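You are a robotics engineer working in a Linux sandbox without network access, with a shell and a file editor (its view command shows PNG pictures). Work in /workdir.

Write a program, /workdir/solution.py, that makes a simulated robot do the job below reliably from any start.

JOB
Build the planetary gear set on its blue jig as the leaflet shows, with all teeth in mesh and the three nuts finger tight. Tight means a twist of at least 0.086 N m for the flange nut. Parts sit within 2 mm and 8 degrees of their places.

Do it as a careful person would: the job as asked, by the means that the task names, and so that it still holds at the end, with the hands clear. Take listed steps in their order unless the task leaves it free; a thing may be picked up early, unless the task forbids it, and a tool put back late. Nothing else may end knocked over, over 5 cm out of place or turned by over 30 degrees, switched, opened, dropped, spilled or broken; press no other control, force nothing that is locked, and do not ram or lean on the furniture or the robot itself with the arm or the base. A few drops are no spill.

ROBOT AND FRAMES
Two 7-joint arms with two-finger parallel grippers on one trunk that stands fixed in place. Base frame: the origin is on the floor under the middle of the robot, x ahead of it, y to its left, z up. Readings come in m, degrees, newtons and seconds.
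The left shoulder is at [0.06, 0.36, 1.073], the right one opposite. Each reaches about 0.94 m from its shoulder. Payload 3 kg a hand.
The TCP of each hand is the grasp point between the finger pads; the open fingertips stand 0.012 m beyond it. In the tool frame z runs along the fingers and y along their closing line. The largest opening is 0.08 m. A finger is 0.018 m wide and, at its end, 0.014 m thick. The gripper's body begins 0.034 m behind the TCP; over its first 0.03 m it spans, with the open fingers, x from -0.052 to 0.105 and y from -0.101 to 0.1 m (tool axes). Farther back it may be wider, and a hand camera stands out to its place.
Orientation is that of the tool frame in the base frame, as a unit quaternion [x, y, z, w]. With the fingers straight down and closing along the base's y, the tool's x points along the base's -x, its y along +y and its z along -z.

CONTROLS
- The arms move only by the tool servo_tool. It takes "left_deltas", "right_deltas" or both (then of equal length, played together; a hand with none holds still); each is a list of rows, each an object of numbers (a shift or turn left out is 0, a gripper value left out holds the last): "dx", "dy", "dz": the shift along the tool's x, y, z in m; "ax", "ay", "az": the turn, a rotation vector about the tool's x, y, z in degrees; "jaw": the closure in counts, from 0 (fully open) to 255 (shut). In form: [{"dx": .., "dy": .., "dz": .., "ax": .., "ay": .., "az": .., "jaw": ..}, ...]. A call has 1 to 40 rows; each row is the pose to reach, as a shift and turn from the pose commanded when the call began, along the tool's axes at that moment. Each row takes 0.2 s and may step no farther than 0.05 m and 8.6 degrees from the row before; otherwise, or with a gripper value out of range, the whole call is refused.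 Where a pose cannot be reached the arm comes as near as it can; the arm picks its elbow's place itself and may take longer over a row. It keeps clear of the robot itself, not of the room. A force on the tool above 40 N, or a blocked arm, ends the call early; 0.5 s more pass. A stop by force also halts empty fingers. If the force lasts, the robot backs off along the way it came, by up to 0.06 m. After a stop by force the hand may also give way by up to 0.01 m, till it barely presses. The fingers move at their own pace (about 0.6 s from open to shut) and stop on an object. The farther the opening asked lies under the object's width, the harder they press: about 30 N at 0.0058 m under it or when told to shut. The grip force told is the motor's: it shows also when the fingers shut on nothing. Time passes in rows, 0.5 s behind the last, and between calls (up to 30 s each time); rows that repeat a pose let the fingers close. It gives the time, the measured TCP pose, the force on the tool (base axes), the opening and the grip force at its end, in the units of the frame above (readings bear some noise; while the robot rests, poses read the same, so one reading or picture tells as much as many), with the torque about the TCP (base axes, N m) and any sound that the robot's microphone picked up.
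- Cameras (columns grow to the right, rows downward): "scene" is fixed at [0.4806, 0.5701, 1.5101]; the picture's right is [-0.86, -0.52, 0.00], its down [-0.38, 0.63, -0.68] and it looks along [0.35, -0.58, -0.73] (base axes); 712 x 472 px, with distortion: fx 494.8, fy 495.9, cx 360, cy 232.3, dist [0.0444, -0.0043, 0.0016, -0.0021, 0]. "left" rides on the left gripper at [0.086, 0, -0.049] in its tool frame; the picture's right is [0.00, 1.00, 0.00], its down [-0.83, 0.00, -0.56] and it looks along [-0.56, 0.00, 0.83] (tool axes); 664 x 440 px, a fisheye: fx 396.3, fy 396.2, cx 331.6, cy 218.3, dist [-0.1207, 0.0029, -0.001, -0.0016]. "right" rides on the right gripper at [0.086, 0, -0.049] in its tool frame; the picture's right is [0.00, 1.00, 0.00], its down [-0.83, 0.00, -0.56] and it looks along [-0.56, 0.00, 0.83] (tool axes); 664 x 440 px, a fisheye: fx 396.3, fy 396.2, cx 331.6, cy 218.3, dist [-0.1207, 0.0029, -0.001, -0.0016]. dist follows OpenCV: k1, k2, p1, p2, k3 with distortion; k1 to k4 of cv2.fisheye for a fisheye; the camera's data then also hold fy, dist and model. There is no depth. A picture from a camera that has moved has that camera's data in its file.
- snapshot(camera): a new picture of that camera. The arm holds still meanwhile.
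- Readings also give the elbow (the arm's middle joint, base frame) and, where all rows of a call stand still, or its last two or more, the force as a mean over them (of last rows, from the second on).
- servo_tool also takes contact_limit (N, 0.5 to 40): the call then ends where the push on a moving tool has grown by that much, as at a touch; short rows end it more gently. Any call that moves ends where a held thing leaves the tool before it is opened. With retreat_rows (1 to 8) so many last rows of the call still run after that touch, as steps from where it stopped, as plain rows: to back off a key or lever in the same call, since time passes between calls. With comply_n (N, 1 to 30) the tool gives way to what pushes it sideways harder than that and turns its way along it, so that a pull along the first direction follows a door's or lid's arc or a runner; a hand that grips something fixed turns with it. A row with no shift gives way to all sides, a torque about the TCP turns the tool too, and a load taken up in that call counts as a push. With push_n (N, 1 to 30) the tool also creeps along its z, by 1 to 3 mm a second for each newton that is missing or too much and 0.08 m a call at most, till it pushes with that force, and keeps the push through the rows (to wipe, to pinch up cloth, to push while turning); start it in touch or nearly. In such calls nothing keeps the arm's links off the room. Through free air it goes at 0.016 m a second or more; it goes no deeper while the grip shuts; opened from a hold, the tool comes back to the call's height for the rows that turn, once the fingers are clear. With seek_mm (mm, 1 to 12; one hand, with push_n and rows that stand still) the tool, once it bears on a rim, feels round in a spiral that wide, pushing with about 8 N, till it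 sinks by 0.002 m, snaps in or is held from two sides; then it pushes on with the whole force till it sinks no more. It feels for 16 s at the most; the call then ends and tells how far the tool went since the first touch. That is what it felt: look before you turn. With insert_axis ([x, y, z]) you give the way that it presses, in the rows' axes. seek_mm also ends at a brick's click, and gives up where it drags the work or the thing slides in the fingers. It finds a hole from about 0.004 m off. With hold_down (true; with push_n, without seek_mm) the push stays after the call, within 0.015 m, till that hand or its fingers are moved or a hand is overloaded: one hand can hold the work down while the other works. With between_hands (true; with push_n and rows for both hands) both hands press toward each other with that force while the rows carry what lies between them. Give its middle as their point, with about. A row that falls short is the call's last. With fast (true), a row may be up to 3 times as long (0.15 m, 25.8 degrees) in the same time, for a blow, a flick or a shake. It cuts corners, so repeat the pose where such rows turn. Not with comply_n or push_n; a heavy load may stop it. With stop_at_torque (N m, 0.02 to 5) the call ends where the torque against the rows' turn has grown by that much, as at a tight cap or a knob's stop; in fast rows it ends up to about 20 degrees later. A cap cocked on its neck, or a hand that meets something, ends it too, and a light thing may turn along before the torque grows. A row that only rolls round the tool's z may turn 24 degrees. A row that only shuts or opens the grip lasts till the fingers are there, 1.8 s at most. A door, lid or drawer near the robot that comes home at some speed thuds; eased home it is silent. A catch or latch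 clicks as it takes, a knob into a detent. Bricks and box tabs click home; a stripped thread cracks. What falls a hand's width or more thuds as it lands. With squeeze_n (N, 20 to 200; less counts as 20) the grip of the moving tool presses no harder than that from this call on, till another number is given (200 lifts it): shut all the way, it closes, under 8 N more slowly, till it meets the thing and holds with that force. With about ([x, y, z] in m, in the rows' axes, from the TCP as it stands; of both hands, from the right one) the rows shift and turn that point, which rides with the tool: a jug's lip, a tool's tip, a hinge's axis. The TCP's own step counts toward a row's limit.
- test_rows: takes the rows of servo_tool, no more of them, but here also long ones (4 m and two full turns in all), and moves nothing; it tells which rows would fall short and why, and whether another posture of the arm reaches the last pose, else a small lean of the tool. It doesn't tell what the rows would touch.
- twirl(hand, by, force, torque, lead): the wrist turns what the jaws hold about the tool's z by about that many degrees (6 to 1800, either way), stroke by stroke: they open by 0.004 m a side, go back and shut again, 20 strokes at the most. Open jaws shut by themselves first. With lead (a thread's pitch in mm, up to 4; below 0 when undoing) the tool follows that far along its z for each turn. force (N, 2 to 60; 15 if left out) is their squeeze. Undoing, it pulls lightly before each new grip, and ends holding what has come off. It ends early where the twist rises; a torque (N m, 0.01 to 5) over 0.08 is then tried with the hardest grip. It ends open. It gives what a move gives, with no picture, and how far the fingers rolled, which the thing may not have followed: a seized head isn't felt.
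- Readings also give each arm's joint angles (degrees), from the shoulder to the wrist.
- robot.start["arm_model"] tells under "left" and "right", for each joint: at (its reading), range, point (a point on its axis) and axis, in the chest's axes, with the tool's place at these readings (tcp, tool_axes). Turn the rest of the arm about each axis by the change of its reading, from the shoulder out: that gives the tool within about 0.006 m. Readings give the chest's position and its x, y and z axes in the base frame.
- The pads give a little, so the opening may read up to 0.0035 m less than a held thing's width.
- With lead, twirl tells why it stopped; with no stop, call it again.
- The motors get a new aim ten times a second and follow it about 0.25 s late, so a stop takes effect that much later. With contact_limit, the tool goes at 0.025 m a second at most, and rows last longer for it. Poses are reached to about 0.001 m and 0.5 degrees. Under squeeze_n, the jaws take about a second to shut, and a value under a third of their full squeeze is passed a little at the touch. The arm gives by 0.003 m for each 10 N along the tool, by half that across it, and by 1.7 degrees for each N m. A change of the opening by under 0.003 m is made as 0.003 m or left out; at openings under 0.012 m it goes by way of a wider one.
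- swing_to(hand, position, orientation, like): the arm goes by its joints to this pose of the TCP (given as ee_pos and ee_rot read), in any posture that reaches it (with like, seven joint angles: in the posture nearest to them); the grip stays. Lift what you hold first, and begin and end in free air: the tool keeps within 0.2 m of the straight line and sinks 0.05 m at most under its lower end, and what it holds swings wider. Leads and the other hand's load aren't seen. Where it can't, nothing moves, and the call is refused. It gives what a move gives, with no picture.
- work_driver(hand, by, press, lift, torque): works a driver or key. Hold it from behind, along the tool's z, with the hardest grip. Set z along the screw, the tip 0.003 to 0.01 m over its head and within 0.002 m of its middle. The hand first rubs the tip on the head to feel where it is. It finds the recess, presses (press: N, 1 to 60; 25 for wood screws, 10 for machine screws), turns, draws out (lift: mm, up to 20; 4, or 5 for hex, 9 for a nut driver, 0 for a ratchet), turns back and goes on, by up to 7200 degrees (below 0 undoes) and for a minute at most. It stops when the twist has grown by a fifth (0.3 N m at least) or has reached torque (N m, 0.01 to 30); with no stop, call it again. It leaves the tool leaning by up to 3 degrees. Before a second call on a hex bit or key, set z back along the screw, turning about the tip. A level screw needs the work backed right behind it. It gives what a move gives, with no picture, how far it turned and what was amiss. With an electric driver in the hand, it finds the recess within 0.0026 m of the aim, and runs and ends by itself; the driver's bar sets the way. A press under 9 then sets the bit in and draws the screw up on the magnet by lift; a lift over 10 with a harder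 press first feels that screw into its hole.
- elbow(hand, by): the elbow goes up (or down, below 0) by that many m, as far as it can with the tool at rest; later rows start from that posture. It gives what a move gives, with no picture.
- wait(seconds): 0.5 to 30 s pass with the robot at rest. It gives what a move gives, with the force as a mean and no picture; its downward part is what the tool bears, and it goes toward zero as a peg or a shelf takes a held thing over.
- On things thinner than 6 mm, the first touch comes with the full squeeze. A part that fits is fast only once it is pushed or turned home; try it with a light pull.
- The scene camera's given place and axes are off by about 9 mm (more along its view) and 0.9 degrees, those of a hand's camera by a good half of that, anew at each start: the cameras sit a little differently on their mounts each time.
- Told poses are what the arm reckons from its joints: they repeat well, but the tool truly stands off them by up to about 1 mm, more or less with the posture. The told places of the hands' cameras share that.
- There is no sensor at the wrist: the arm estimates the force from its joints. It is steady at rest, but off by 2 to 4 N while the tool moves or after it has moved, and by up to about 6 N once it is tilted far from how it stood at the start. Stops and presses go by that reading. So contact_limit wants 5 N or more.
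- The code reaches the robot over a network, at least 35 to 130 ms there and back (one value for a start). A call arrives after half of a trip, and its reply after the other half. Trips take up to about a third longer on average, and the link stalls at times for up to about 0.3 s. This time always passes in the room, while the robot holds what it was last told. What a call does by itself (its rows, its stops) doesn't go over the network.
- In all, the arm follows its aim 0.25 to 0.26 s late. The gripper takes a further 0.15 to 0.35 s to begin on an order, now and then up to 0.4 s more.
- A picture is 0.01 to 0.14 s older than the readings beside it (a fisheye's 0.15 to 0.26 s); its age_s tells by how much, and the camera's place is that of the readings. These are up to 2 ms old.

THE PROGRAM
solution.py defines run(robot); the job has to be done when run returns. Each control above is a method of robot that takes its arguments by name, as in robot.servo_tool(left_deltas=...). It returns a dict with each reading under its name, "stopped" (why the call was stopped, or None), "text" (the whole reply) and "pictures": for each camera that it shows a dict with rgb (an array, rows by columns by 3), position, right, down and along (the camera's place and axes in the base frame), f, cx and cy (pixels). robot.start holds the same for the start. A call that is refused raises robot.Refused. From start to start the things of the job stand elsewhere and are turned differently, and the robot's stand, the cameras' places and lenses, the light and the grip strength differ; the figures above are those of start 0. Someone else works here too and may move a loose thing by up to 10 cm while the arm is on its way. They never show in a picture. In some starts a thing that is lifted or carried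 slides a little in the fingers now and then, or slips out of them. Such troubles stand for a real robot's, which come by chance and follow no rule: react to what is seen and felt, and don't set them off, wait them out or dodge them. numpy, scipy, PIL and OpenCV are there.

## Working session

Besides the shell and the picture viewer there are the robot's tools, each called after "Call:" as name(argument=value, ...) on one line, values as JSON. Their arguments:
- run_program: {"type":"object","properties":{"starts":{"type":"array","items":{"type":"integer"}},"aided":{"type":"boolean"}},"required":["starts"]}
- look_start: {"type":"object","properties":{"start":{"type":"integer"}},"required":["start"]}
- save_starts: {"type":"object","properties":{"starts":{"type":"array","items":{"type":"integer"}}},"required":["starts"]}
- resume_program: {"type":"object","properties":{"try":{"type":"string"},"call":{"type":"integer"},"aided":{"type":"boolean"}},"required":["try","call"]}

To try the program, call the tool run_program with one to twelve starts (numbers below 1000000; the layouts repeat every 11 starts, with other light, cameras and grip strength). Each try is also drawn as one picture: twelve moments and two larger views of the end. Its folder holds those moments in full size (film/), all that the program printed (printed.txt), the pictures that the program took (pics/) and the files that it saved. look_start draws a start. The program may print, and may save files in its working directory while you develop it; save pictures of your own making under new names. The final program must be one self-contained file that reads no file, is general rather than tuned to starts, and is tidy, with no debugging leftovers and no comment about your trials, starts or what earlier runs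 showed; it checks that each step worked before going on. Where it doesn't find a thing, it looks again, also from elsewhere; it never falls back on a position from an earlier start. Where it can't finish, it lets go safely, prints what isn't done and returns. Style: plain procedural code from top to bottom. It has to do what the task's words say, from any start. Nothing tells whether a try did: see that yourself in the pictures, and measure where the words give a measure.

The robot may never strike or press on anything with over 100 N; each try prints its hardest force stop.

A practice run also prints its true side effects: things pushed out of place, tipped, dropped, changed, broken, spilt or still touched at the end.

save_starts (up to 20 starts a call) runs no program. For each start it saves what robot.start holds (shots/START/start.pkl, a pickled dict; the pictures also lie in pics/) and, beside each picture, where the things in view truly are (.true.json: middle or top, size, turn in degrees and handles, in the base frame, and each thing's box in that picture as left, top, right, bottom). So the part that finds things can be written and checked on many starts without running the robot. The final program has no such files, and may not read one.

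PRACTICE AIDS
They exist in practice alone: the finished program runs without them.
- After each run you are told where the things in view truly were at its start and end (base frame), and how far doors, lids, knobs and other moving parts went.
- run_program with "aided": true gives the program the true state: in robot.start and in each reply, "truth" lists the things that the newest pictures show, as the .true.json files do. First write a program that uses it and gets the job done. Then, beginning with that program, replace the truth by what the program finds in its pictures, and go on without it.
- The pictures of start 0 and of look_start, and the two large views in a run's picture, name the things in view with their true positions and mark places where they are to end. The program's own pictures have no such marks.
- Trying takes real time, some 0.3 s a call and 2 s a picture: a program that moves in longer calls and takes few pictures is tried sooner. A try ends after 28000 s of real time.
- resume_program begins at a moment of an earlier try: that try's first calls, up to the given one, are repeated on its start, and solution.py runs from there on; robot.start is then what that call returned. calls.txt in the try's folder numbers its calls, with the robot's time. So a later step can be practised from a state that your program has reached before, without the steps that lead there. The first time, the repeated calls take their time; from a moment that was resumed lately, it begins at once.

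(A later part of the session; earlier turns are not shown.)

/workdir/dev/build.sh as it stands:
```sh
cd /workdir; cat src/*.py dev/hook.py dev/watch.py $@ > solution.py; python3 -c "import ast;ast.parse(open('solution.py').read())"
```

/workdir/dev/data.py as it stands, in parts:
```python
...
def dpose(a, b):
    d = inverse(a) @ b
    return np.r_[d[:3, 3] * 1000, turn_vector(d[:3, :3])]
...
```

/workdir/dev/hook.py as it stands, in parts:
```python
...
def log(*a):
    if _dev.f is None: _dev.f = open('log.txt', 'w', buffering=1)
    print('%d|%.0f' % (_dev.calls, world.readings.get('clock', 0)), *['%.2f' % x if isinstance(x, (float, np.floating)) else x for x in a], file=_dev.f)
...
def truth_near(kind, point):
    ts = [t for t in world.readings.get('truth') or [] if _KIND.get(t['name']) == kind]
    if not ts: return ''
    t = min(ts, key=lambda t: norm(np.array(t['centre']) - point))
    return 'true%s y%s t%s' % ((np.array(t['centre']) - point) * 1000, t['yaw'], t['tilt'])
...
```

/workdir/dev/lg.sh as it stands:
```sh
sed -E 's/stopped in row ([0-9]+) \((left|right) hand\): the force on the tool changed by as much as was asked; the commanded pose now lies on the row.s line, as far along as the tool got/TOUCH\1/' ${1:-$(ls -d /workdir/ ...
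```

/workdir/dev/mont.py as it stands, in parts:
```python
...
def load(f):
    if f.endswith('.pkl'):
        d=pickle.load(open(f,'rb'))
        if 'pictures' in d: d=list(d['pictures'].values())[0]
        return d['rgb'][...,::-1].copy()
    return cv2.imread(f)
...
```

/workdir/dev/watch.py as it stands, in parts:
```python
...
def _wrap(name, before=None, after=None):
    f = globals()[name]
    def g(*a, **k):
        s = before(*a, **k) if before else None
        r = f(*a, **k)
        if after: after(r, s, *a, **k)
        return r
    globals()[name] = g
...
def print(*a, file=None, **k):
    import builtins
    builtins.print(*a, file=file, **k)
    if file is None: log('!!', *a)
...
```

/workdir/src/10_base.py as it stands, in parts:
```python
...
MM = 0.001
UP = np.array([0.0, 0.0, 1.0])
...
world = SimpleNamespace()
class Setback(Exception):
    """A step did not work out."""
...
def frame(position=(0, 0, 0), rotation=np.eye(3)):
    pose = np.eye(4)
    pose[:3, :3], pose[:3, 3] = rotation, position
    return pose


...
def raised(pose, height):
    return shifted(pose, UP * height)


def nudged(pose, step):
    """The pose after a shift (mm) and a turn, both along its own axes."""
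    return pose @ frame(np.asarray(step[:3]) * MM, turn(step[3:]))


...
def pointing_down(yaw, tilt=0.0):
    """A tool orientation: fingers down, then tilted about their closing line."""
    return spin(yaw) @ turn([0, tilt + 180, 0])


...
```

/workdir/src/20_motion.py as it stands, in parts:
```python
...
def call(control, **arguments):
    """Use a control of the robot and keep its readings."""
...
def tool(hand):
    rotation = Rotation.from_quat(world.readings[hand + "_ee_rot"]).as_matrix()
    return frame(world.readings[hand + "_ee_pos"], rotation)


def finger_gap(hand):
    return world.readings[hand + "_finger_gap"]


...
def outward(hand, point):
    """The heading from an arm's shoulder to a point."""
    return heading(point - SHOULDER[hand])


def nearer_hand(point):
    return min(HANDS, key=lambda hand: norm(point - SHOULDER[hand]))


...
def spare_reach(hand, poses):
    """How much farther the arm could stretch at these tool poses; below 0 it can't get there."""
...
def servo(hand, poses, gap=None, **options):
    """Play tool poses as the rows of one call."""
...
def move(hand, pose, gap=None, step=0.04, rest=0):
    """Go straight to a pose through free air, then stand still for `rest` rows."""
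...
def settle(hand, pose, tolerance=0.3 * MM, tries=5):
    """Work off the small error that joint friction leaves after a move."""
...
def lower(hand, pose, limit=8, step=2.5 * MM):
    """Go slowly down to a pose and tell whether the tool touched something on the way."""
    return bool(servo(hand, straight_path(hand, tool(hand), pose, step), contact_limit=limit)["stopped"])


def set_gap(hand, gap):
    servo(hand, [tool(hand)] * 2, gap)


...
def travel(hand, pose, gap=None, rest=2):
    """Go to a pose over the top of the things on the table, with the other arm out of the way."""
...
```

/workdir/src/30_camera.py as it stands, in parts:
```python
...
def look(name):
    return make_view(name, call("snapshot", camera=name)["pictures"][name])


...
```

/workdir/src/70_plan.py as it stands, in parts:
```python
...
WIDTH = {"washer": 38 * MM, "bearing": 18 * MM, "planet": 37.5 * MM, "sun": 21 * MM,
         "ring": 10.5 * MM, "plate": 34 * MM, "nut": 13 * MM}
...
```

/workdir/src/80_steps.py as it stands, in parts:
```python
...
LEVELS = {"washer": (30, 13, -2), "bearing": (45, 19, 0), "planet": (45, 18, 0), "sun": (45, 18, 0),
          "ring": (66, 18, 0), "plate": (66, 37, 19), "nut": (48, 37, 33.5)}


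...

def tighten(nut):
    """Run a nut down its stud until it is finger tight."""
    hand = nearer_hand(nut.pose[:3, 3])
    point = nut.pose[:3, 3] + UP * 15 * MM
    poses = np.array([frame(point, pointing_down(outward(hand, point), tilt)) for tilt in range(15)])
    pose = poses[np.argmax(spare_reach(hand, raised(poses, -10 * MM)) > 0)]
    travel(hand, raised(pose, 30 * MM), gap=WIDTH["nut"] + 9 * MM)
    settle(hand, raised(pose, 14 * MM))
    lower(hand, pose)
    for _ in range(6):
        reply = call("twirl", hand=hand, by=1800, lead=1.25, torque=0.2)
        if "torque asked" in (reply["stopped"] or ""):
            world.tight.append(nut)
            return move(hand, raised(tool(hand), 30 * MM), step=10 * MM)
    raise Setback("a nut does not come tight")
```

```bash
cd /workdir; cp solution.py tmp/v1.py; W=150 bash dev/lg.sh runs/017_start22 | sed -E 's/ +/ /g'
```

```text
27|57 jig [760.1 65. 780.3] -0.58
64|99 survey 13 of 13 min 0.61
64|99 PICK washer right tilt -15 cost 1.17 gap 46 at [ 824.6 -163.1 758.8] lean 0
77|144 got [ 1.3 0.7 -1.4] gap 36.70
80|148 inhand 0.80 [-1.3 0.1 -0.2 -0.5 0.2 0.4] used [-0. 0. 0. -0. -0. 0.] true[-0.5 -1.3 0.3] y-61.0 t0
87|156 in [ 0.4 1.3 -0.7] up 7
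90|160 seat washer 0.48 [-0.7 0.3 -0.1 -0.1] true[-0.1 0. -0.3] y-62.0 t0
90|160 PICK bearing left tilt 8 cost 1.78 gap 26 at [722.4 -24.4 748.2] lean 0
104|183 got [-0.1 -2.1 0.1] gap 17.30
107|188 inhand 0.97 [ 0.9 0.1 0.2 -0.3 -5.9 -0.2] used [ 0. 0. 0. 0. 0. -0.] true[ 0.3 0.3 -0.7] y40.0 t0
115|199 in [0. 0.2 0.3] up 0
118|203 seat bearing 0.80 [-0.4 0. 0.1 0.1] true[ 0. 0.5 -0.3] y41.0 t0
118|203 PICK bearing right tilt 15 cost 0.89 gap 26 at [ 771.9 -182.9 747.6] lean 0
135|230 got [0.2 0.7 0.2] gap 17.30
138|234 inhand 0.88 [-0.4 -0.2 0.6 0.8 -2. 0.8] used [ 0. 0. 0. -0. 0. 0.] true[ 0.8 -0.3 -0.1] y51.0 t0
149|251 seek it sank and bears again, or is held from two
151|260 seek it sank and bears again, or is held from two
151|260 in [-1.5 -0.3 -0.4] up 0
154|263 seat bearing 0.79 [ 0.9 0.8 0.3 -0.2] true[-0.6 -0.2 -0.3] y52.0 t0
154|263 PICK bearing left tilt 69 cost 5.14 gap 26 at [646.7 26.6 749.5] lean 89
171|288 got [-0.9 -1.8 -0.4] gap 17.00
174|295 inhand 1.09 [-0.5 0.1 0. -0.2 -0.8 0.1] used [ 0. -0. -0. 0. -0. -0.] true[ 0.4 0.5 -0.3] y2.0 t1
181|306 in [-0.1 -0.6 0.5] up 0
184|309 seat bearing 1.06 [ 0.8 0.6 -0. -0.3] true[ 0.2 -0.2 -0.3] y2.0 t0
184|309 PICK planet left tilt 8 cost 0.33 gap 46 at [593.1 62.8 741.1] lean 0
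199|330 got [ 0.4 0. -0.3] gap 36.70
202|336 inhand 0.65 [-0.4 0.1 0.5 0.4 -0.5 -0.1] used [-0. -0. 0. -0. -0. 0.] true[-0.3 0.6 -0.8] y23.0 t0
209|347 in [0.8 0.3 0.5] up 0
212|350 seat planet 0.83 [-0.7 0. -0.3 -0.3] true[ 0. 0.5 -0.3] y23.0 t0
212|350 PICK planet right tilt 15 cost 0.92 gap 46 at [ 849.5 -295.3 739.6] lean 0
228|376 got [-1.4 0.3 0.3] gap 36.70
231|380 inhand 0.88 [-0.7 -0.1 0.3 -0.2 1.7 -0.2] used [ 0. 0. -0. 0. -0. 0.] true[ 0.4 -0.1 -0.8] y96.0 t0
236|390 seek it sank and bears again, or is held from two
236|390 in [-0.6 -0.4 -0.5] up 0
239|393 seat planet 0.99 [0.7 1.3 0. 0. ] true[-0.6 -0.2 -0.3] y96.0 t0
239|393 PICK planet right tilt -8 cost 0.71 gap 46 at [792.5 -41.2 748.6] lean 0
254|413 got [-0.9 -0.8 0.3] gap 36.70
257|416 inhand 1.02 [-0.2 0.1 0.2 -0.2 -0.1 -0.2] used [0. 0. 0. 0. 0. 0.] true[ 0.3 -0.9 -1.2] y-72.0 t0
265|428 in [0.3 0. 0.3] up 0
268|431 seat planet 0.94 [-0.9 0. -0.2 -0.6] true[ 0.2 -1.2 -0.3] y-72.0 t0
268|431 PICK sun right tilt 15 cost 0.44 gap 29 at [ 762.2 -276.7 741.4] lean 0
283|449 got [ 0.3 0.9 -2.1] gap 21.10
285|454 inhand 1.14 [ 0.6 -0. -0.9 -0.1 -1.4 0.4] used [ 0. 0. 0. 0. 0. -0.] true[ 0.1 -0.7 0.2] y-120.0 t0
290|462 in [-0.6 0.1 -0.6] up 0
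293|466 seat sun 1.38 [-0.6 0.5 -0. -0.4] true[-0.1 0. -0.3] y-121.0 t0
296|472 seat planet 0.72 [ 0.6 0.6 -0. 3.3] true[ 0. 0.5 -0.3] y26.0 t0
296|472 seat planet 0.84 [ 0.4 -0.5 0.1 0.2] true[-0.6 -0.2 -0.3] y96.0 t0
296|472 seat planet 1.13 [-0.3 0.2 -0.2 0.8] true[ 0.2 -1.2 -0.3] y-72.0 t0
296|472 PICK ring left tilt 0 cost 0.51 gap 19 at [639.1 255.7 748. ] lean 0
311|495 got [-1. 0.6 0. ] gap 10.20
314|498 inhand 0.56 [ 4.1 -0. -1.6 -1.4 3.6 -0.3] used [ 0. 0. 0. -0. 0. -0.] true[-0.6 0.2 -2.6] y35.0 t2
322|510 in [ 1.1 -0.1 0.6] up 15
325|514 seat ring 0.93 [-0.8 0.3 0.1 0. ] true[-0.1 0. -0.3] y37.0 t0
325|514 PICK plate left tilt 0 cost 0.61 gap 42 at [817.7 183.2 749.7] lean 2
340|535 got [-0.5 -0.8 -0.8] gap 33.70
343|538 inhand 0.62 [-1.5 -0.1 -0.9 0.6 5.1 0. ] used [ 0. 0. 0. -0. 0. -0.] true[10.9 0.3 0.5] y-90.0 t2
350|549 in [-0.2 -0.5 -0.6] up 0
353|552 seat plate 0.78 [-0. -0.2 0.3 0.1] true[10.9 0. -0.8] y-90.0 t0
353|552 PICK nut left tilt 15 cost 0.79 gap 21 at [605.2 -48.5 759.5] lean 0
368|571 got [ 0.1 -0.5 -0.4] gap 12.60
371|575 inhand 0.70 [ 0.1 -0. 0.2 0.1 -1.7 0.1] used [-0. 0. 0. 0. 0. 0.] true[ 0.1 0.3 -1.3] y-152.0 t0
382|587 in [-0.1 0.3 -0.5] up 0
385|590 seat nut 1.01 [ 0.1 0.2 0.1 29. ] true[ 0. 0.5 -1.3] y-152.0 t0
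385|590 PICK nut left tilt 8 cost 0.54 gap 21 at [ 606.7 -114.4 759.3] lean 0
397|605 got [-0.5 -1.2 0.4] gap 12.20
400|608 inhand 0.56 [-0.2 0.2 0.1 -0.4 4.3 -0. ] used [ 0. 0. -0. 0. 0. -0.] true[-0.5 0.5 -1.8] y-77.0 t1
405|614 in [-0.2 -0.8 -0.2] up 0
408|617 seat nut 1.13 [ 0.5 0.4 0.4 40. ] true[-0.6 -0.2 -1.3] y-77.0 t0
408|617 PICK nut left tilt 8 cost 0.60 gap 21 at [ 606.5 -180.7 759.7] lean 0
422|635 got [ 0.5 -0.4 0.5] gap 12.20
425|638 inhand 0.51 [ 0.1 -0. 1.2 -0. -0.8 -0.1] used [-0. -0. 0. 0. 0. -0.] true[-0.4 -0.1 -2.3] y-46.0 t0
436|650 in [ 0.2 -0.5 0.7] up 0
439|653 seat nut 1.07 [-0.4 0.6 0.1 15.2] true[ 0.2 -0.2 -1.3] y-46.0 t0
439|653 TIGHTEN
449|728 twirl [43.9 -0.4 45.4] lean 0.5 1100.00 7 None 
450|797 twirl [45.3 -0.5 41.3] lean 0.9 1070.00 7 None 
451|866 twirl [43.9 -0.1 42.8] lean 1.1 538.00 8 None 
452|917 twirl [44. -0.4 43.1] lean 1.3 405.00 7 the twist at the wrist rose to the torque asked for 
453|918 TIGHTEN
462|993 twirl [-21.9 37.7 45.2] lean 0.4 1110.00 7 None 
463|1072 twirl [-22. 37.6 41.6] lean 1.2 1087.00 8 None 
464|1122 twirl [-22.1 37.1 42.5] lean 0.9 416.00 5 the twist at the wrist rose to the torque asked for 
465|1124 TIGHTEN
475|1198 twirl [-21.9 -38.5 43.9] lean 0.6 1110.00 7 None 
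476|1257 twirl [-22.1 -37.9 41.3] lean 0.7 900.00 6 None 
477|1324 twirl [-21.5 -38.4 42.6] lean 0.6 900.00 6 None 
478|1408 twirl [-21.8 -38. 43. ] lean 0.3 739.00 8 the twist at the wrist rose to the torque asked for 
481|1415 END built 13 tight 3 real 1150
```

```bash
cd /workdir; W=150 bash dev/lg.sh runs/017_start23 | sed -E 's/ +/ /g' | grep -v -e ' got' -e ' seat' | head -70
```

```text
27|57 jig [760.1 14.5 779.7] 0.08
64|100 survey 13 of 13 min 0.87
64|100 PICK washer right tilt -8 cost 0.67 gap 46 at [ 833. -247.2 757.4] lean 0
82|133 inhand 0.73 [-0.7 -0.1 -0.4 -0. 0.4 0.1] used [ 0. -0. 0. -0. 0. -0.] true[-0.4 -1.8 1. ] y-45.0 t0
93|150 seek it sank and bears again, or is held from two
93|150 in [ 0.7 2. -2.7] up 7
96|154 PICK bearing left tilt 15 cost 1.11 gap 26 at [633.6 -61.9 739.3] lean 0
115|183 inhand 0.99 [-0. 0.1 -0.2 -0.2 -2. -0.2] used [-0. 0. 0. -0. 0. -0.] true[ 0. -0.1 0.7] y-20.0 t0
120|192 in [ 0.2 -0.1 -0.3] up 0
123|195 PICK bearing right tilt -15 cost 1.63 gap 26 at [ 852.2 -111.4 748.8] lean 0
142|223 inhand 0.98 [-1.5 0.1 0.9 0.3 3.2 0.4] used [0. 0. 0. 0. 0. 0.] true[ 0.1 -0.1 0.1] y52.0 t0
153|238 in [0.1 0.3 0.2] up 0
156|241 PICK bearing left tilt 15 cost 4.48 gap 26 at [811.7 89.4 750.3] lean 0
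175|270 inhand 1.04 [-2.6 -0.1 1.8 0. -6.3 -0.1] used [ 0. 0. 0. 0. -0. -0.] true[-0.5 0.3 -0. ] y-93.0 t0
185|288 seek it sank and bears again, or is held from two 
185|288 in [-0.2 0. -0.3] up 0
188|291 PICK planet left tilt 15 cost 0.83 gap 46 at [606. 35.9 739.9] lean 0
205|312 inhand 0.99 [-0.4 -0. -0.7 -0.4 0. -0.2] used [-0. -0. 0. 0. -0. 0.] true[1.1 0.5 2.7] y168.0 t1
214|326 seek it sank and bears again, or is held from two 
214|326 in [-1.2 0.2 -1.6] up 0
217|329 PICK planet right tilt 8 cost 0.24 gap 46 at [ 698.3 -365.5 738.9] lean 0
237|361 inhand 0.69 [-1.4 0.3 0.7 0.1 -0.2 0.5] used [ 0. -0. 0. -0. -0. 0.] true[ 0. -0.5 0.7] y-143.0 t0
246|374 in [-0.1 0.8 -0. ] up 0
249|377 PICK planet right tilt 0 cost 0.11 gap 46 at [ 786.9 -346.8 739.9] lean 0
264|398 inhand 0.85 [-0.3 0. 0.2 0.3 -0.3 0.1] used [ 0. 0. 0. 0. -0. -0.] true[0.3 0.3 0.3] y143.0 t0
275|413 seek it sank and bears again, or is held from two
275|413 in [-0.6 -0.1 0.3] up 0
278|417 PICK sun right tilt 45 cost 4.01 gap 29 at [ 949.1 -315.8 740.3] lean 0
297|443 inhand 1.40 [ 1.7 0.1 1.7 -0. -5.2 -0. ] used [ 0. -0. 0. 0. -0. 0.] true[-0.6 0.2 -0.2] y-75.0 t0
303|452 in [ 0.3 -0.1 -0.1] up 0
309|462 PICK ring right tilt 0 cost 0.50 gap 19 at [626.8 195. 747.9] lean 0
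323|481 !! Setback: the ring slipped out of the fingers
361|522 survey 5 of 5 min 0.93
361|522 PICK ring right tilt 0 cost 0.50 gap 19 at [631.1 200.4 748. ] lean 0
376|551 inhand 0.80 [-0.4 -0.1 0.3 -1. 0.3 -0.6] used [0. 0. 0. 0. 0. 0.] true[-0.3 1.6 -2. ] y58.0 t2
383|561 in [-0.4 -0.1 -1.5] up 15
386|565 PICK plate left tilt 0 cost 0.54 gap 42 at [778.8 304.8 748.2] lean 8
405|593 inhand 0.62 [-0.9 -0.1 0.2 0.5 0.2 0.3] used [-0. -0. -0. -0. -0. -0.] true[-5.9 10.6 0.6] y30.0 t2
415|607 in [ 0.2 -0.3 -0.4] up 0
418|610 PICK nut left tilt 15 cost 0.93 gap 21 at [ 615. -129. 758.6] lean 0
436|634 inhand 0.77 [-0.1 0.1 0.4 0. -2.1 -0.1] used [ 0. -0. 0. 0. 0. -0.] true[-0. 0.5 -0.2] y-119.0 t0
445|645 in [-0.2 -0.1 -0.4] up 0
448|648 PICK nut right tilt 8 cost 0.72 gap 21 at [ 615.2 -261. 759.1] lean 0
468|679 inhand 0.52 [-0.3 -0. 0.9 0.2 -1.5 -0. ] used [ 0. 0. 0. -0. 0. 0.] true[-0.5 0.2 -0.7] y-14.0 t0
472|684 in [0.1 0.3 0.3] up 0
475|687 PICK nut right tilt 8 cost 0.56 gap 21 at [ 614.8 -195.3 758.7] lean 0
493|712 inhand 0.62 [-0.2 0.2 -0.3 -0.2 5.5 -0. ] used [ 0. 0. 0. 0. -0. -0.] true[ 0.5 -0.5 -0.8] y-15.0 t0
504|724 in [-0.2 0.8 -0.3] up 0
507|727 TIGHTEN
511|737 !! Setback: the left hand was held up: out of reach
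548|775 survey 0 of 0 min 9.00
548|775 TIGHTEN
551|786 !! Setback: the left hand was held up: out of reach
588|825 survey 0 of 0 min 9.00
588|825 TIGHTEN
591|835 !! Setback: the left hand was held up: out of reach
628|873 survey 0 of 0 min 9.00
628|873 TIGHTEN
631|883 !! Setback: the left hand was held up: out of reach
668|921 survey 0 of 0 min 9.00
668|921 TIGHTEN
671|931 !! Setback: the left hand was held up: out of reach
708|969 survey 0 of 0 min 9.00
708|969 TIGHTEN
711|980 !! Setback: the left hand was held up: out of reach
748|1018 survey 0 of 0 min 9.00
748|1018 TIGHTEN
751|1028 !! Setback: the left hand was held up: out of reach
788|1066 survey 0 of 0 min 9.00
788|1066 TIGHTEN
```

```bash
cd /workdir; grep -E '^32[0-4] ' runs/017_start23/trace.txt | cut -c1-250; grep -E '^(44[89]|45[0-2]) ' runs/017_start22/trace.txt | cut -c1-220; grep -E '^(509|51[01]) ' runs/017_start23/trace.txt | cut -c1-220; ls runs/017_start22 | grep -v cp_; python3 - <<'EOF'
import pickle
m=pickle.load(open('/workdir/runs/017_start22/cp_465.pkl','rb'))[1]['readings']
print([t for t in m['truth'] if 'nut' in t['name']][:1]); print(m['text'][-400:]); print(m.keys())
EOF
```

```text
320 476.9 servo r 10 {'contact_limit': 8} [569.7 166.4 766.7] F [ 1.5 -0.2  0.8] M 0.22 gap 18.9 
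321 478.1 servo r 2  [569.6 166.2 766.8] F [ 0.8 -0.7  1.2] M 0.16 gap 10.1 
322 479.3 servo r 3  [569.3 166.2 786. ] F [ 0.4  0.4 -4.4] M -0.14 gap 10.7 
324 481.6 servo r 2  [569.3 165.4 889.9] F [ 0.4  0.3 -0.1] M -0.15 gap 0.0 
448 665.3 servo l 6 {'contact_limit': 8} [804.   64.7 828.6] F [ 1.8  1.7 -3.9] M 0.00 gap 22.1 
449 727.8 twirl l 0 {'by': 1800, 'lead': 1.25, 'torque': 0.2} [804.   64.6 825.7] F [ 1.4  0.  -0.2] M 0.18 gap 22.8  ('fingers rolled', 1100.0)
450 797.2 twirl l 0 {'by': 1800, 'lead': 1.25, 'torque': 0.2} [805.4  64.5 821.6] F [ 2.2 -0.6 -1.6] M 0.12 gap 20.7  ('fingers rolled', 1070.0)
451 865.6 twirl l 0 {'by': 1800, 'lead': 1.25, 'torque': 0.2} [804.   64.9 823.1] F [ 1.2 -1.3 -2.3] M 0.03 gap 20.7  ('fingers rolled', 538.0)
452 916.7 twirl l 0 {'by': 1800, 'lead': 1.25, 'torque': 0.2} [804.1  64.6 823.4] F [ 0.4  1.6 -0.7] M 0.07 gap 21.1 the twist at the wrist rose to the torque asked for ('fingers rolled', 405.0)
509 732.1 servo r 16  [ 450.3 -420.2 1009.3] F [ 1.   0.6 -0.8] M -0.05 gap 19.5 
510 736.5 servo l 14  [794.2  25.7 894.6] F [-1.3  2.3  1. ] M -0.04 gap 22.5 
511 737.4 servo l 1  [794.3  25.8 894.3] F [-0.9  1.6  0.2] M -0.02 gap 22.5 
calls.txt
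film
film.png
log.txt
pics
printed.txt
solution.py
trace.txt
views.pkl
[{'name': 'flange nut', 'centre': [0.804, 0.065, 0.81], 'size': [0.017, 0.017, 0.011], 'yaw': -163.0, 'tilt': 0, 'foot_top_z': [0.805, 0.816]}]
, -0.003]
right_ft_force: [-0.5, -1.7, -0.9]
right_moment: [0.23, -0.07, 0.02]
right_finger_gap: 0.0799
right_grasp_force: 0.1
right_joint angles: [0.5, -22.4, -9.3, 151.4, -4.5, 51.1, -5.3]
right_elbow: [0.0151, -0.3741, 1.396]
left joints allow a turn about the tool's z of: [160.0, -200.0]
chest position: [0.0001, 0.0, 1.073]
chest axes: [[1.0, 0.0, -0.0001], [0.0, 1.0, 0.0], [0.0001, 0.0, 1.0]]
dict_keys(['stopped', 'text', 'clock', 'left_ee_pos', 'left_ee_rot', 'left_ft_force', 'left_moment', 'left_finger_gap', 'left_grasp_force', 'left_joint angles', 'left_elbow', 'right_ee_pos', 'right_ee_rot', 'right_ft_force', 'right_moment', 'right_finger_gap', 'right_grasp_force', 'right_joint angles', 'right_elbow', 'chest position', 'chest axes', 'truth', 'pictures', 'arm_model', "right joints allow a turn about the tool's z of", 'left_mean force', 'right_mean force', "left joints allow a turn about the tool's z of", 'taken', 'stopped in row 13 (left hand)', 'stopped in row 6 (right hand)', 'the right tool went since the first touch', 'stopped in row 2 (right hand)', 'stopped in row 4 (right hand)', 'stopped in row 4 (left hand)', 'fingers rolled', 'strokes'])
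```

View /workdir/runs/017_start22/film.png

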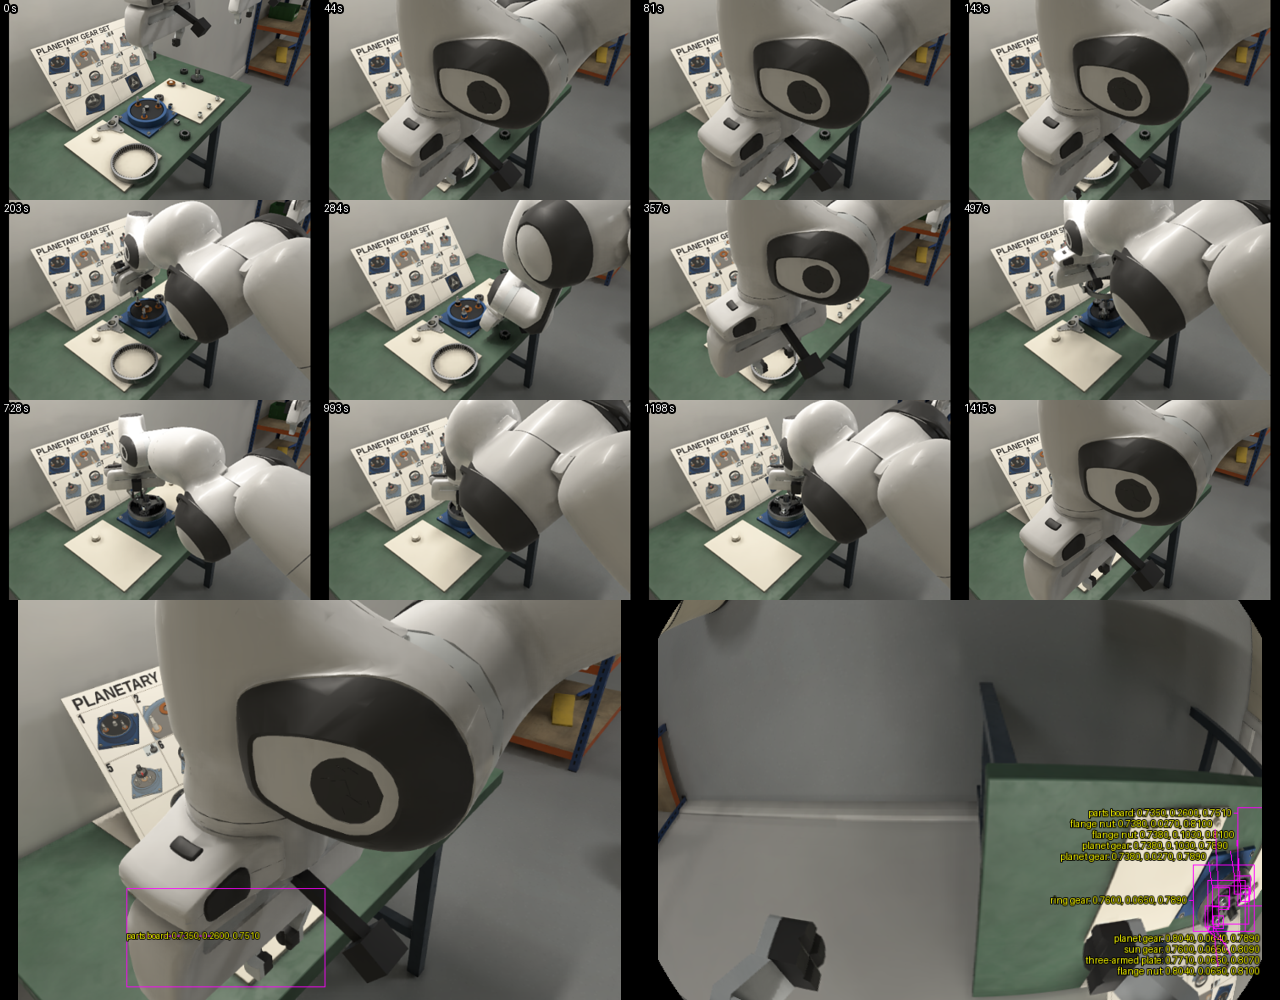

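```bash
cd /workdir; python3 - <<'EOF'
p='/workdir/src/80_steps.py'; s=open(p).read()
s=s[:s.index('def tighten(nut):')]+'''def over_stud(hand, point):
    """The tool pose at a point, leaning no more than the arm's reach demands."""
    yaw = outward(hand, point)
    poses = np.array([frame(point, pointing_down(yaw, -tilt)) for tilt in np.arange(0, 20, 0.5)])
    return poses[np.argmax(spare_reach(hand, poses) > 0)]


def tighten(nut):
    """Run a nut down its stud until it is finger tight."""
    hand = nearer_hand(nut.pose[:3, 3])
    start = over_stud(hand, nut.pose[:3, 3] + UP * NUT_GRIP)
    travel(hand, raised(start, 30 * MM), gap=WIDTH["nut"] + 9 * MM)
    settle(hand, raised(start, 14 * MM))
    rolled = 0
    for _ in range(8):
        pose = raised(start, -min(rolled / 360 * PITCH, NUT_TRAVEL))
        lower(hand, pose)
        settle(hand, pose, tolerance=0.5 * MM)
        reply = call("twirl", hand=hand, by=720, lead=PITCH / MM, torque=NUT_TORQUE)
        rolled += reply["fingers rolled"]
        if "torque asked" in (reply["stopped"] or ""):
            world.tight.append(nut)
            return move(hand, raised(tool(hand), 30 * MM), step=10 * MM)
    raise Setback("a nut does not come tight")
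'''
s=s.replace('''"nut": (48, 37, 33.5)}
''','''"nut": (48, 37, 33)}
PITCH = 1.25 * MM
NUT_TRAVEL = 8.5 * MM
NUT_GRIP = 15 * MM
NUT_TORQUE = 0.15
''')
open(p,'w').write(s)
EOF
cat > dev/e4.py <<'EOF'
def _tw(r, s, control, **a):
    if control == 'twirl':
        h = a['hand']; look(h); log('    nut', truth_near('nut', tool(h)[:3, 3] * [1, 1, 0] + [0, 0, .81]), 'F', np.array(r[h + '_ft_force']))
_wrap('call', None, _tw)
_tighten = tighten
def tighten(nut):
    _tighten(nut); hand = nearer_hand(nut.pose[:3, 3])
    pose = raised(over_stud(hand, nut.pose[:3, 3] + UP * NUT_GRIP), -NUT_TRAVEL)
    move(hand, raised(pose, .02)); settle(hand, raised(pose, .014))
    for t in (.15, .2, .3):
        lower(hand, pose); settle(hand, pose, .0005); r = call('twirl', hand=hand, by=120, lead=1.25, torque=t); log(r['text'][-300:].replace('\n', '; '))
    raise SystemError
EOF
bash dev/build.sh dev/e4.py; echo /workdir/runs/017_start23/cp_507.pkl > tmp/resume.txt
```

```text
(no output)
```

Call:
resume_program(try="017_start23", call=507, aided=true)

```text
start 23: the program ran to its end; ended at 1189 s after 115 calls; force stops 0; side effects: none; picture: runs/018_start23/film.png
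truly, at the start (base frame, m): bronze thrust washer middle [0.833, -0.247, 0.759], turned -90.0 degrees; needle bearing middle [0.853, -0.111, 0.757], turned 21.0 degrees; planet gear middle [0.698, -0.365, 0.749], turned 98.0 degrees; needle bearing middle [0.811, 0.09, 0.759], turned -78.0 degrees; planet gear middle [0.606, 0.036, 0.749], turned -130.0 degrees; needle bearing middle [0.633, -0.062, 0.749], turned -20.0 degrees; planet gear middle [0.787, -0.347, 0.749], turned 141.0 degrees; sun gear middle [0.949, -0.316, 0.769], turned -28.0 degrees; ring gear middle [0.626, 0.195, 0.757], turned 84.0 degrees; three-armed plate middle [0.768, 0.305, 0.756], turned 96.0 degrees; flange nut middle [0.615, -0.129, 0.763], turned -90.0 degrees; flange nut middle [0.615, -0.195, 0.763], turned -90.0 degrees; flange nut middle [0.615, -0.261, 0.763], turned -90.0 degrees; parts board middle [0.735, -0.195, 0.751], turned -90.0 degrees; parts board middle [0.735, 0.222, 0.751], turned -91.0 degrees
truly, at the end (base frame, m): needle bearing middle [0.738, 0.053, 0.789], turned 52.0 degrees; planet gear middle [0.738, 0.053, 0.789], turned -140.0 degrees; planet gear middle [0.804, 0.014, 0.789], turned 173.0 degrees; needle bearing middle [0.804, 0.014, 0.789], turned -23.0 degrees; planet gear middle [0.738, -0.023, 0.789], turned 148.0 degrees; sun gear middle [0.76, 0.015, 0.809], turned -79.0 degrees; ring gear middle [0.76, 0.015, 0.789], turned 58.0 degrees; three-armed plate middle [0.754, 0.024, 0.807], turned 30.0 degrees; flange nut middle [0.804, 0.015, 0.81], turned -129.0 degrees; flange nut middle [0.738, -0.023, 0.818], turned -15.0 degrees; flange nut middle [0.738, 0.053, 0.81], turned -23.0 degrees; parts board middle [0.735, 0.222, 0.751], turned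 -91.0 degrees; leaflet middle [0.994, -0.021, 0.873], turned -90.0 degrees; parts board middle [0.735, -0.195, 0.751], turned -90.0 degrees
Setback: servo_tool was refused: row 1 steps farther than a row can; nothing moved
```

```bash
cd /workdir; W=330 bash dev/lg.sh | sed -E 's/ +/ /g' | head -24
```

```text
507|727 TIGHTEN
522|790 twirl [42.9 0. 49.4] lean 6.4 720.00 5 None 
523|790 nut true[1. 0.5 5. ] y-145.0 t0 F [ 0.7 2.8 -0.5]
525|837 twirl [42.2 0.7 45.7] lean 6.0 720.00 5 None 
526|837 nut true[ 1.7 -0.2 2. ] y-145.0 t0 F [0.7 1.3 1.2]
528|899 twirl [43.2 0.2 45.3] lean 5.5 683.00 7 the twist at the wrist rose to the torque asked for 
529|899 nut true[0.7 0.3 0. ] y-128.0 t0 F [1.9 0.8 1.5]
538|924 twirl [44.8 0.9 42.6] lean 5.9 44.00 2 the twist at the wrist rose to the torque asked for 
539|924 nut true[-0.9 -0.4 0. ] y-128.0 t0 F [8.4 1.3 4.9]
539|924 ght_joint angles: [17.4, -24.3, -26.1, 151.2, -13.5, 51.7, 1.9]; right_elbow: [0.011, -0.413, 1.3911]; chest position: [-0.0, 0.0, 1.0732]; chest axes: [[1.0, 0.0, -0.0001], [0.0, 1.0, 0.0], [0.0001, 0.0, 1.0]]; fingers rolled: 44.0; strokes: 2; stopped: the twist at the wrist rose to the torque asked for
543|937 twirl [43.5 -0.7 41.1] lean 5.9 120.00 2 None 
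544|937 nut true[0.4 1.2 0. ] y-129.0 t0 F [ 0.4 1.9 -0.3]
544|937 0.13, -0.07]; right_finger_gap: 0.0195; right_grasp_force: 0.0; right_joint angles: [17.4, -24.3, -26.1, 151.2, -13.5, 51.7, 1.8]; right_elbow: [0.011, -0.413, 1.3911]; chest position: [-0.0001, 0.0, 1.0732]; chest axes: [[1.0, 0.0, 0.0], [0.0, 1.0, 0.0], [0.0, 0.0, 1.0]]; fingers rolled: 120.0; strokes: 2
546|939 !! Setback: servo_tool was refused: row 1 steps farther than a row can; nothing moved
584|979 survey 0 of 0 min 9.00
584|979 TIGHTEN
596|1037 twirl [-22.7 38. 46.4] lean 0.2 720.00 5 None 
597|1037 nut true[0.6 0.5 5. ] y-25.0 t0 F [1.5 2.1 0.6]
600|1085 twirl [-22.2 37.9 43.9] lean 0.1 720.00 5 None 
601|1085 nut true[0.1 0.6 3. ] y-25.0 t0 F [0.4 2.4 1.1]
603|1139 twirl [-22.2 38. 41.7] lean 0.4 674.00 6 the twist at the wrist rose to the torque asked for 
604|1139 nut true[0.1 0.5 0. ] y-22.0 t0 F [-0.3 1.6 -0.1]
612|1159 twirl [-22.4 37.9 39.6] lean 0.1 120.00 2 None 
613|1159 nut true[0.3 0.6 0. ] y-23.0 t0 F [0.4 0.5 1.3]
```

```bash
cd /workdir
cat > dev/e4.py <<'EOF'
def probe(hand, stop):
    M = lambda: round(world.readings[hand + '_moment'][2], 2)
    m0 = M(); servo(hand, [nudged(tool(hand), [0, 0, 0, 0, 0, a]) for a in (4, 8, 12)]); m1 = M()
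    set_gap(hand, 0); m2 = M(); g = finger_gap(hand) * 1000; t0 = tool(hand); f = world.readings[hand + '_grasp_force']
    if stop:
        r = servo(hand, [nudged(t0, [0, 0, 0, 0, 0, a]) for a in range(3, 73, 3)], stop_at_torque=stop)
        log('  probe', m0, m1, m2, 'grip', f, 'gap', g, '->', M(), finger_gap(hand) * 1000, dpose(t0, tool(hand)), (r['stopped'] or '')[:90])
    else:
        out = []
        for i in range(9):
            servo(hand, [nudged(tool(hand), [0, 0, 0, 0, 0, a]) for a in (4, 8)]); out.append((M(), round(finger_gap(hand) * 1000, 1)))
        log('  sweep', m0, m1, m2, g, out)
    set_gap(hand, .022); look(hand); log('    nut', truth_near('nut', tool(hand)[:3, 3] * [1, 1, 0] + [0, 0, .81]))
def tighten(nut):
    hand = nearer_hand(nut.pose[:3, 3])
    start = over_stud(hand, nut.pose[:3, 3] + UP * NUT_GRIP)
    travel(hand, raised(start, 30 * MM), gap=WIDTH["nut"] + 9 * MM)
    def go(z):
        move(hand, raised(tool(hand), start[2, 3] + .016 - tool(hand)[2, 3])); move(hand, raised(start, .016), rest=2); settle(hand, raised(start, 14 * MM)); lower(hand, raised(start, -z))
    go(0); probe(hand, .15); rolled = 0
    for i in range(4):
        go(min(rolled / 360 * PITCH, NUT_TRAVEL)); r = call("twirl", hand=hand, by=850, lead=1.25, torque=.12); rolled += r['fingers rolled']
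        if r['stopped']: break
        if i == 0: go(rolled / 360 * PITCH); probe(hand, 0)
    for stop in (.15, .15, 0):
        go(NUT_TRAVEL); probe(hand, stop)
    raise SystemError
EOF
bash dev/build.sh dev/e4.py
```

```text
(no output)
```

Call:
resume_program(try="017_start23", call=507, aided=true)

```text
start 23: the program ran to its end; ended at 1025 s after 111 calls; force stops 0; side effects: pl sun is still touched; picture: runs/019_start23/film.png
truly, at the start (base frame, m): bronze thrust washer middle [0.833, -0.247, 0.759], turned -90.0 degrees; needle bearing middle [0.853, -0.111, 0.757], turned 21.0 degrees; planet gear middle [0.698, -0.365, 0.749], turned 98.0 degrees; needle bearing middle [0.811, 0.09, 0.759], turned -78.0 degrees; planet gear middle [0.606, 0.036, 0.749], turned -130.0 degrees; needle bearing middle [0.633, -0.062, 0.749], turned -20.0 degrees; planet gear middle [0.787, -0.347, 0.749], turned 141.0 degrees; sun gear middle [0.949, -0.316, 0.769], turned -28.0 degrees; ring gear middle [0.626, 0.195, 0.757], turned 84.0 degrees; three-armed plate middle [0.768, 0.305, 0.756], turned 96.0 degrees; flange nut middle [0.615, -0.129, 0.763], turned -90.0 degrees; flange nut middle [0.615, -0.195, 0.763], turned -90.0 degrees; flange nut middle [0.615, -0.261, 0.763], turned -90.0 degrees; parts board middle [0.735, -0.195, 0.751], turned -90.0 degrees; parts board middle [0.735, 0.222, 0.751], turned -91.0 degrees
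truly, at the end (base frame, m): needle bearing middle [0.738, 0.053, 0.789], turned 52.0 degrees; planet gear middle [0.738, 0.053, 0.789], turned -141.0 degrees; planet gear middle [0.804, 0.015, 0.789], turned 171.0 degrees; planet gear middle [0.738, -0.023, 0.789], turned 147.0 degrees; sun gear middle [0.76, 0.015, 0.809], turned -77.0 degrees; ring gear middle [0.76, 0.015, 0.789], turned 57.0 degrees; three-armed plate middle [0.754, 0.024, 0.807], turned 30.0 degrees; flange nut middle [0.804, 0.015, 0.81], turned -129.0 degrees; flange nut middle [0.738, -0.023, 0.818], turned -15.0 degrees; flange nut middle [0.738, 0.053, 0.818], turned -13.0 degrees; leaflet middle [0.994, -0.021, 0.873], turned -90.0 degrees; parts board middle [0.735, 0.222, 0.751], turned -91.0 degrees; parts board middle [0.735, -0.195, 0.751], turned -90.0 degrees
```

```bash
cd /workdir; W=330 bash dev/lg.sh | sed -E 's/ +/ /g' | head -18
```

```text
522|755 probe 0.01 -0.07 -0.01 grip 24.70 gap 14.00 -> -0.01 12.50 [ 0.9 0.1 0.1 -0. 0.7 71.8] 
524|757 nut true[-0.1 0. 7. ] y-169.0 t0
533|822 twirl [42.4 0.2 49.4] lean 6.6 850.00 6 None 
551|845 sweep 0.05 0.01 -0.01 12.50 [(-0.04, 12.5), (-0.01, 12.6), (0.03, 12.6), (0.02, 12.5), (-0.01, 12.5), (-0.08, 12.5), (0.06, 12.5), (0.1, 12.5), (0.17, 12.6)]
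553|847 nut true[1. 0.1 4. ] y11.0 t0
562|913 twirl [42.4 -0.1 46.9] lean 6.1 850.00 6 None 
571|962 twirl [42.7 0.6 45.8] lean 5.5 385.00 5 the twist at the wrist rose to the torque asked for 
582|981 probe 0.14 0.00 0.00 grip 23.60 gap 14.20 -> 0.05 14.40 [ 0.7 -0. -0.2 0.5 0. 55.4] stopped in row 19 (left hand): the torque grew by the amount asked; the commanded pose is 
584|982 nut true[-0.2 -1.1 0. ] y-129.0 t0
595|1000 probe 0.06 -0.08 -0.13 grip 24.20 gap 14.20 -> 0.05 12.70 [ 0.4 -0. 0.1 0.6 0.3 32.4] stopped in row 13 (left hand): the torque grew by the amount asked; the commanded pose is 
597|1001 nut true[-0.2 -1.1 0. ] y-129.0 t0
616|1024 sweep 0.13 0.01 0.08 14.20 [(0.05, 14.2), (0.0, 13.9), (-0.09, 13.3), (0.13, 12.7), (0.18, 13.4), (0.12, 14.0), (0.13, 14.4), (0.05, 14.6), (0.15, 14.0)]
618|1025 nut true[-0.6 0.2 0. ] y-129.0 t0
618|1025 Traceback (most recent call last):
 File "solution.py", line 1426, in run
 _run(robot); log('END built', len(world.built), 'tight', len(world.tight), 'real %.0f' % (_tm.time() - _dev.t0))
 ~~~~^^^^^^^
 File "solution.py", line 1333, in run
```

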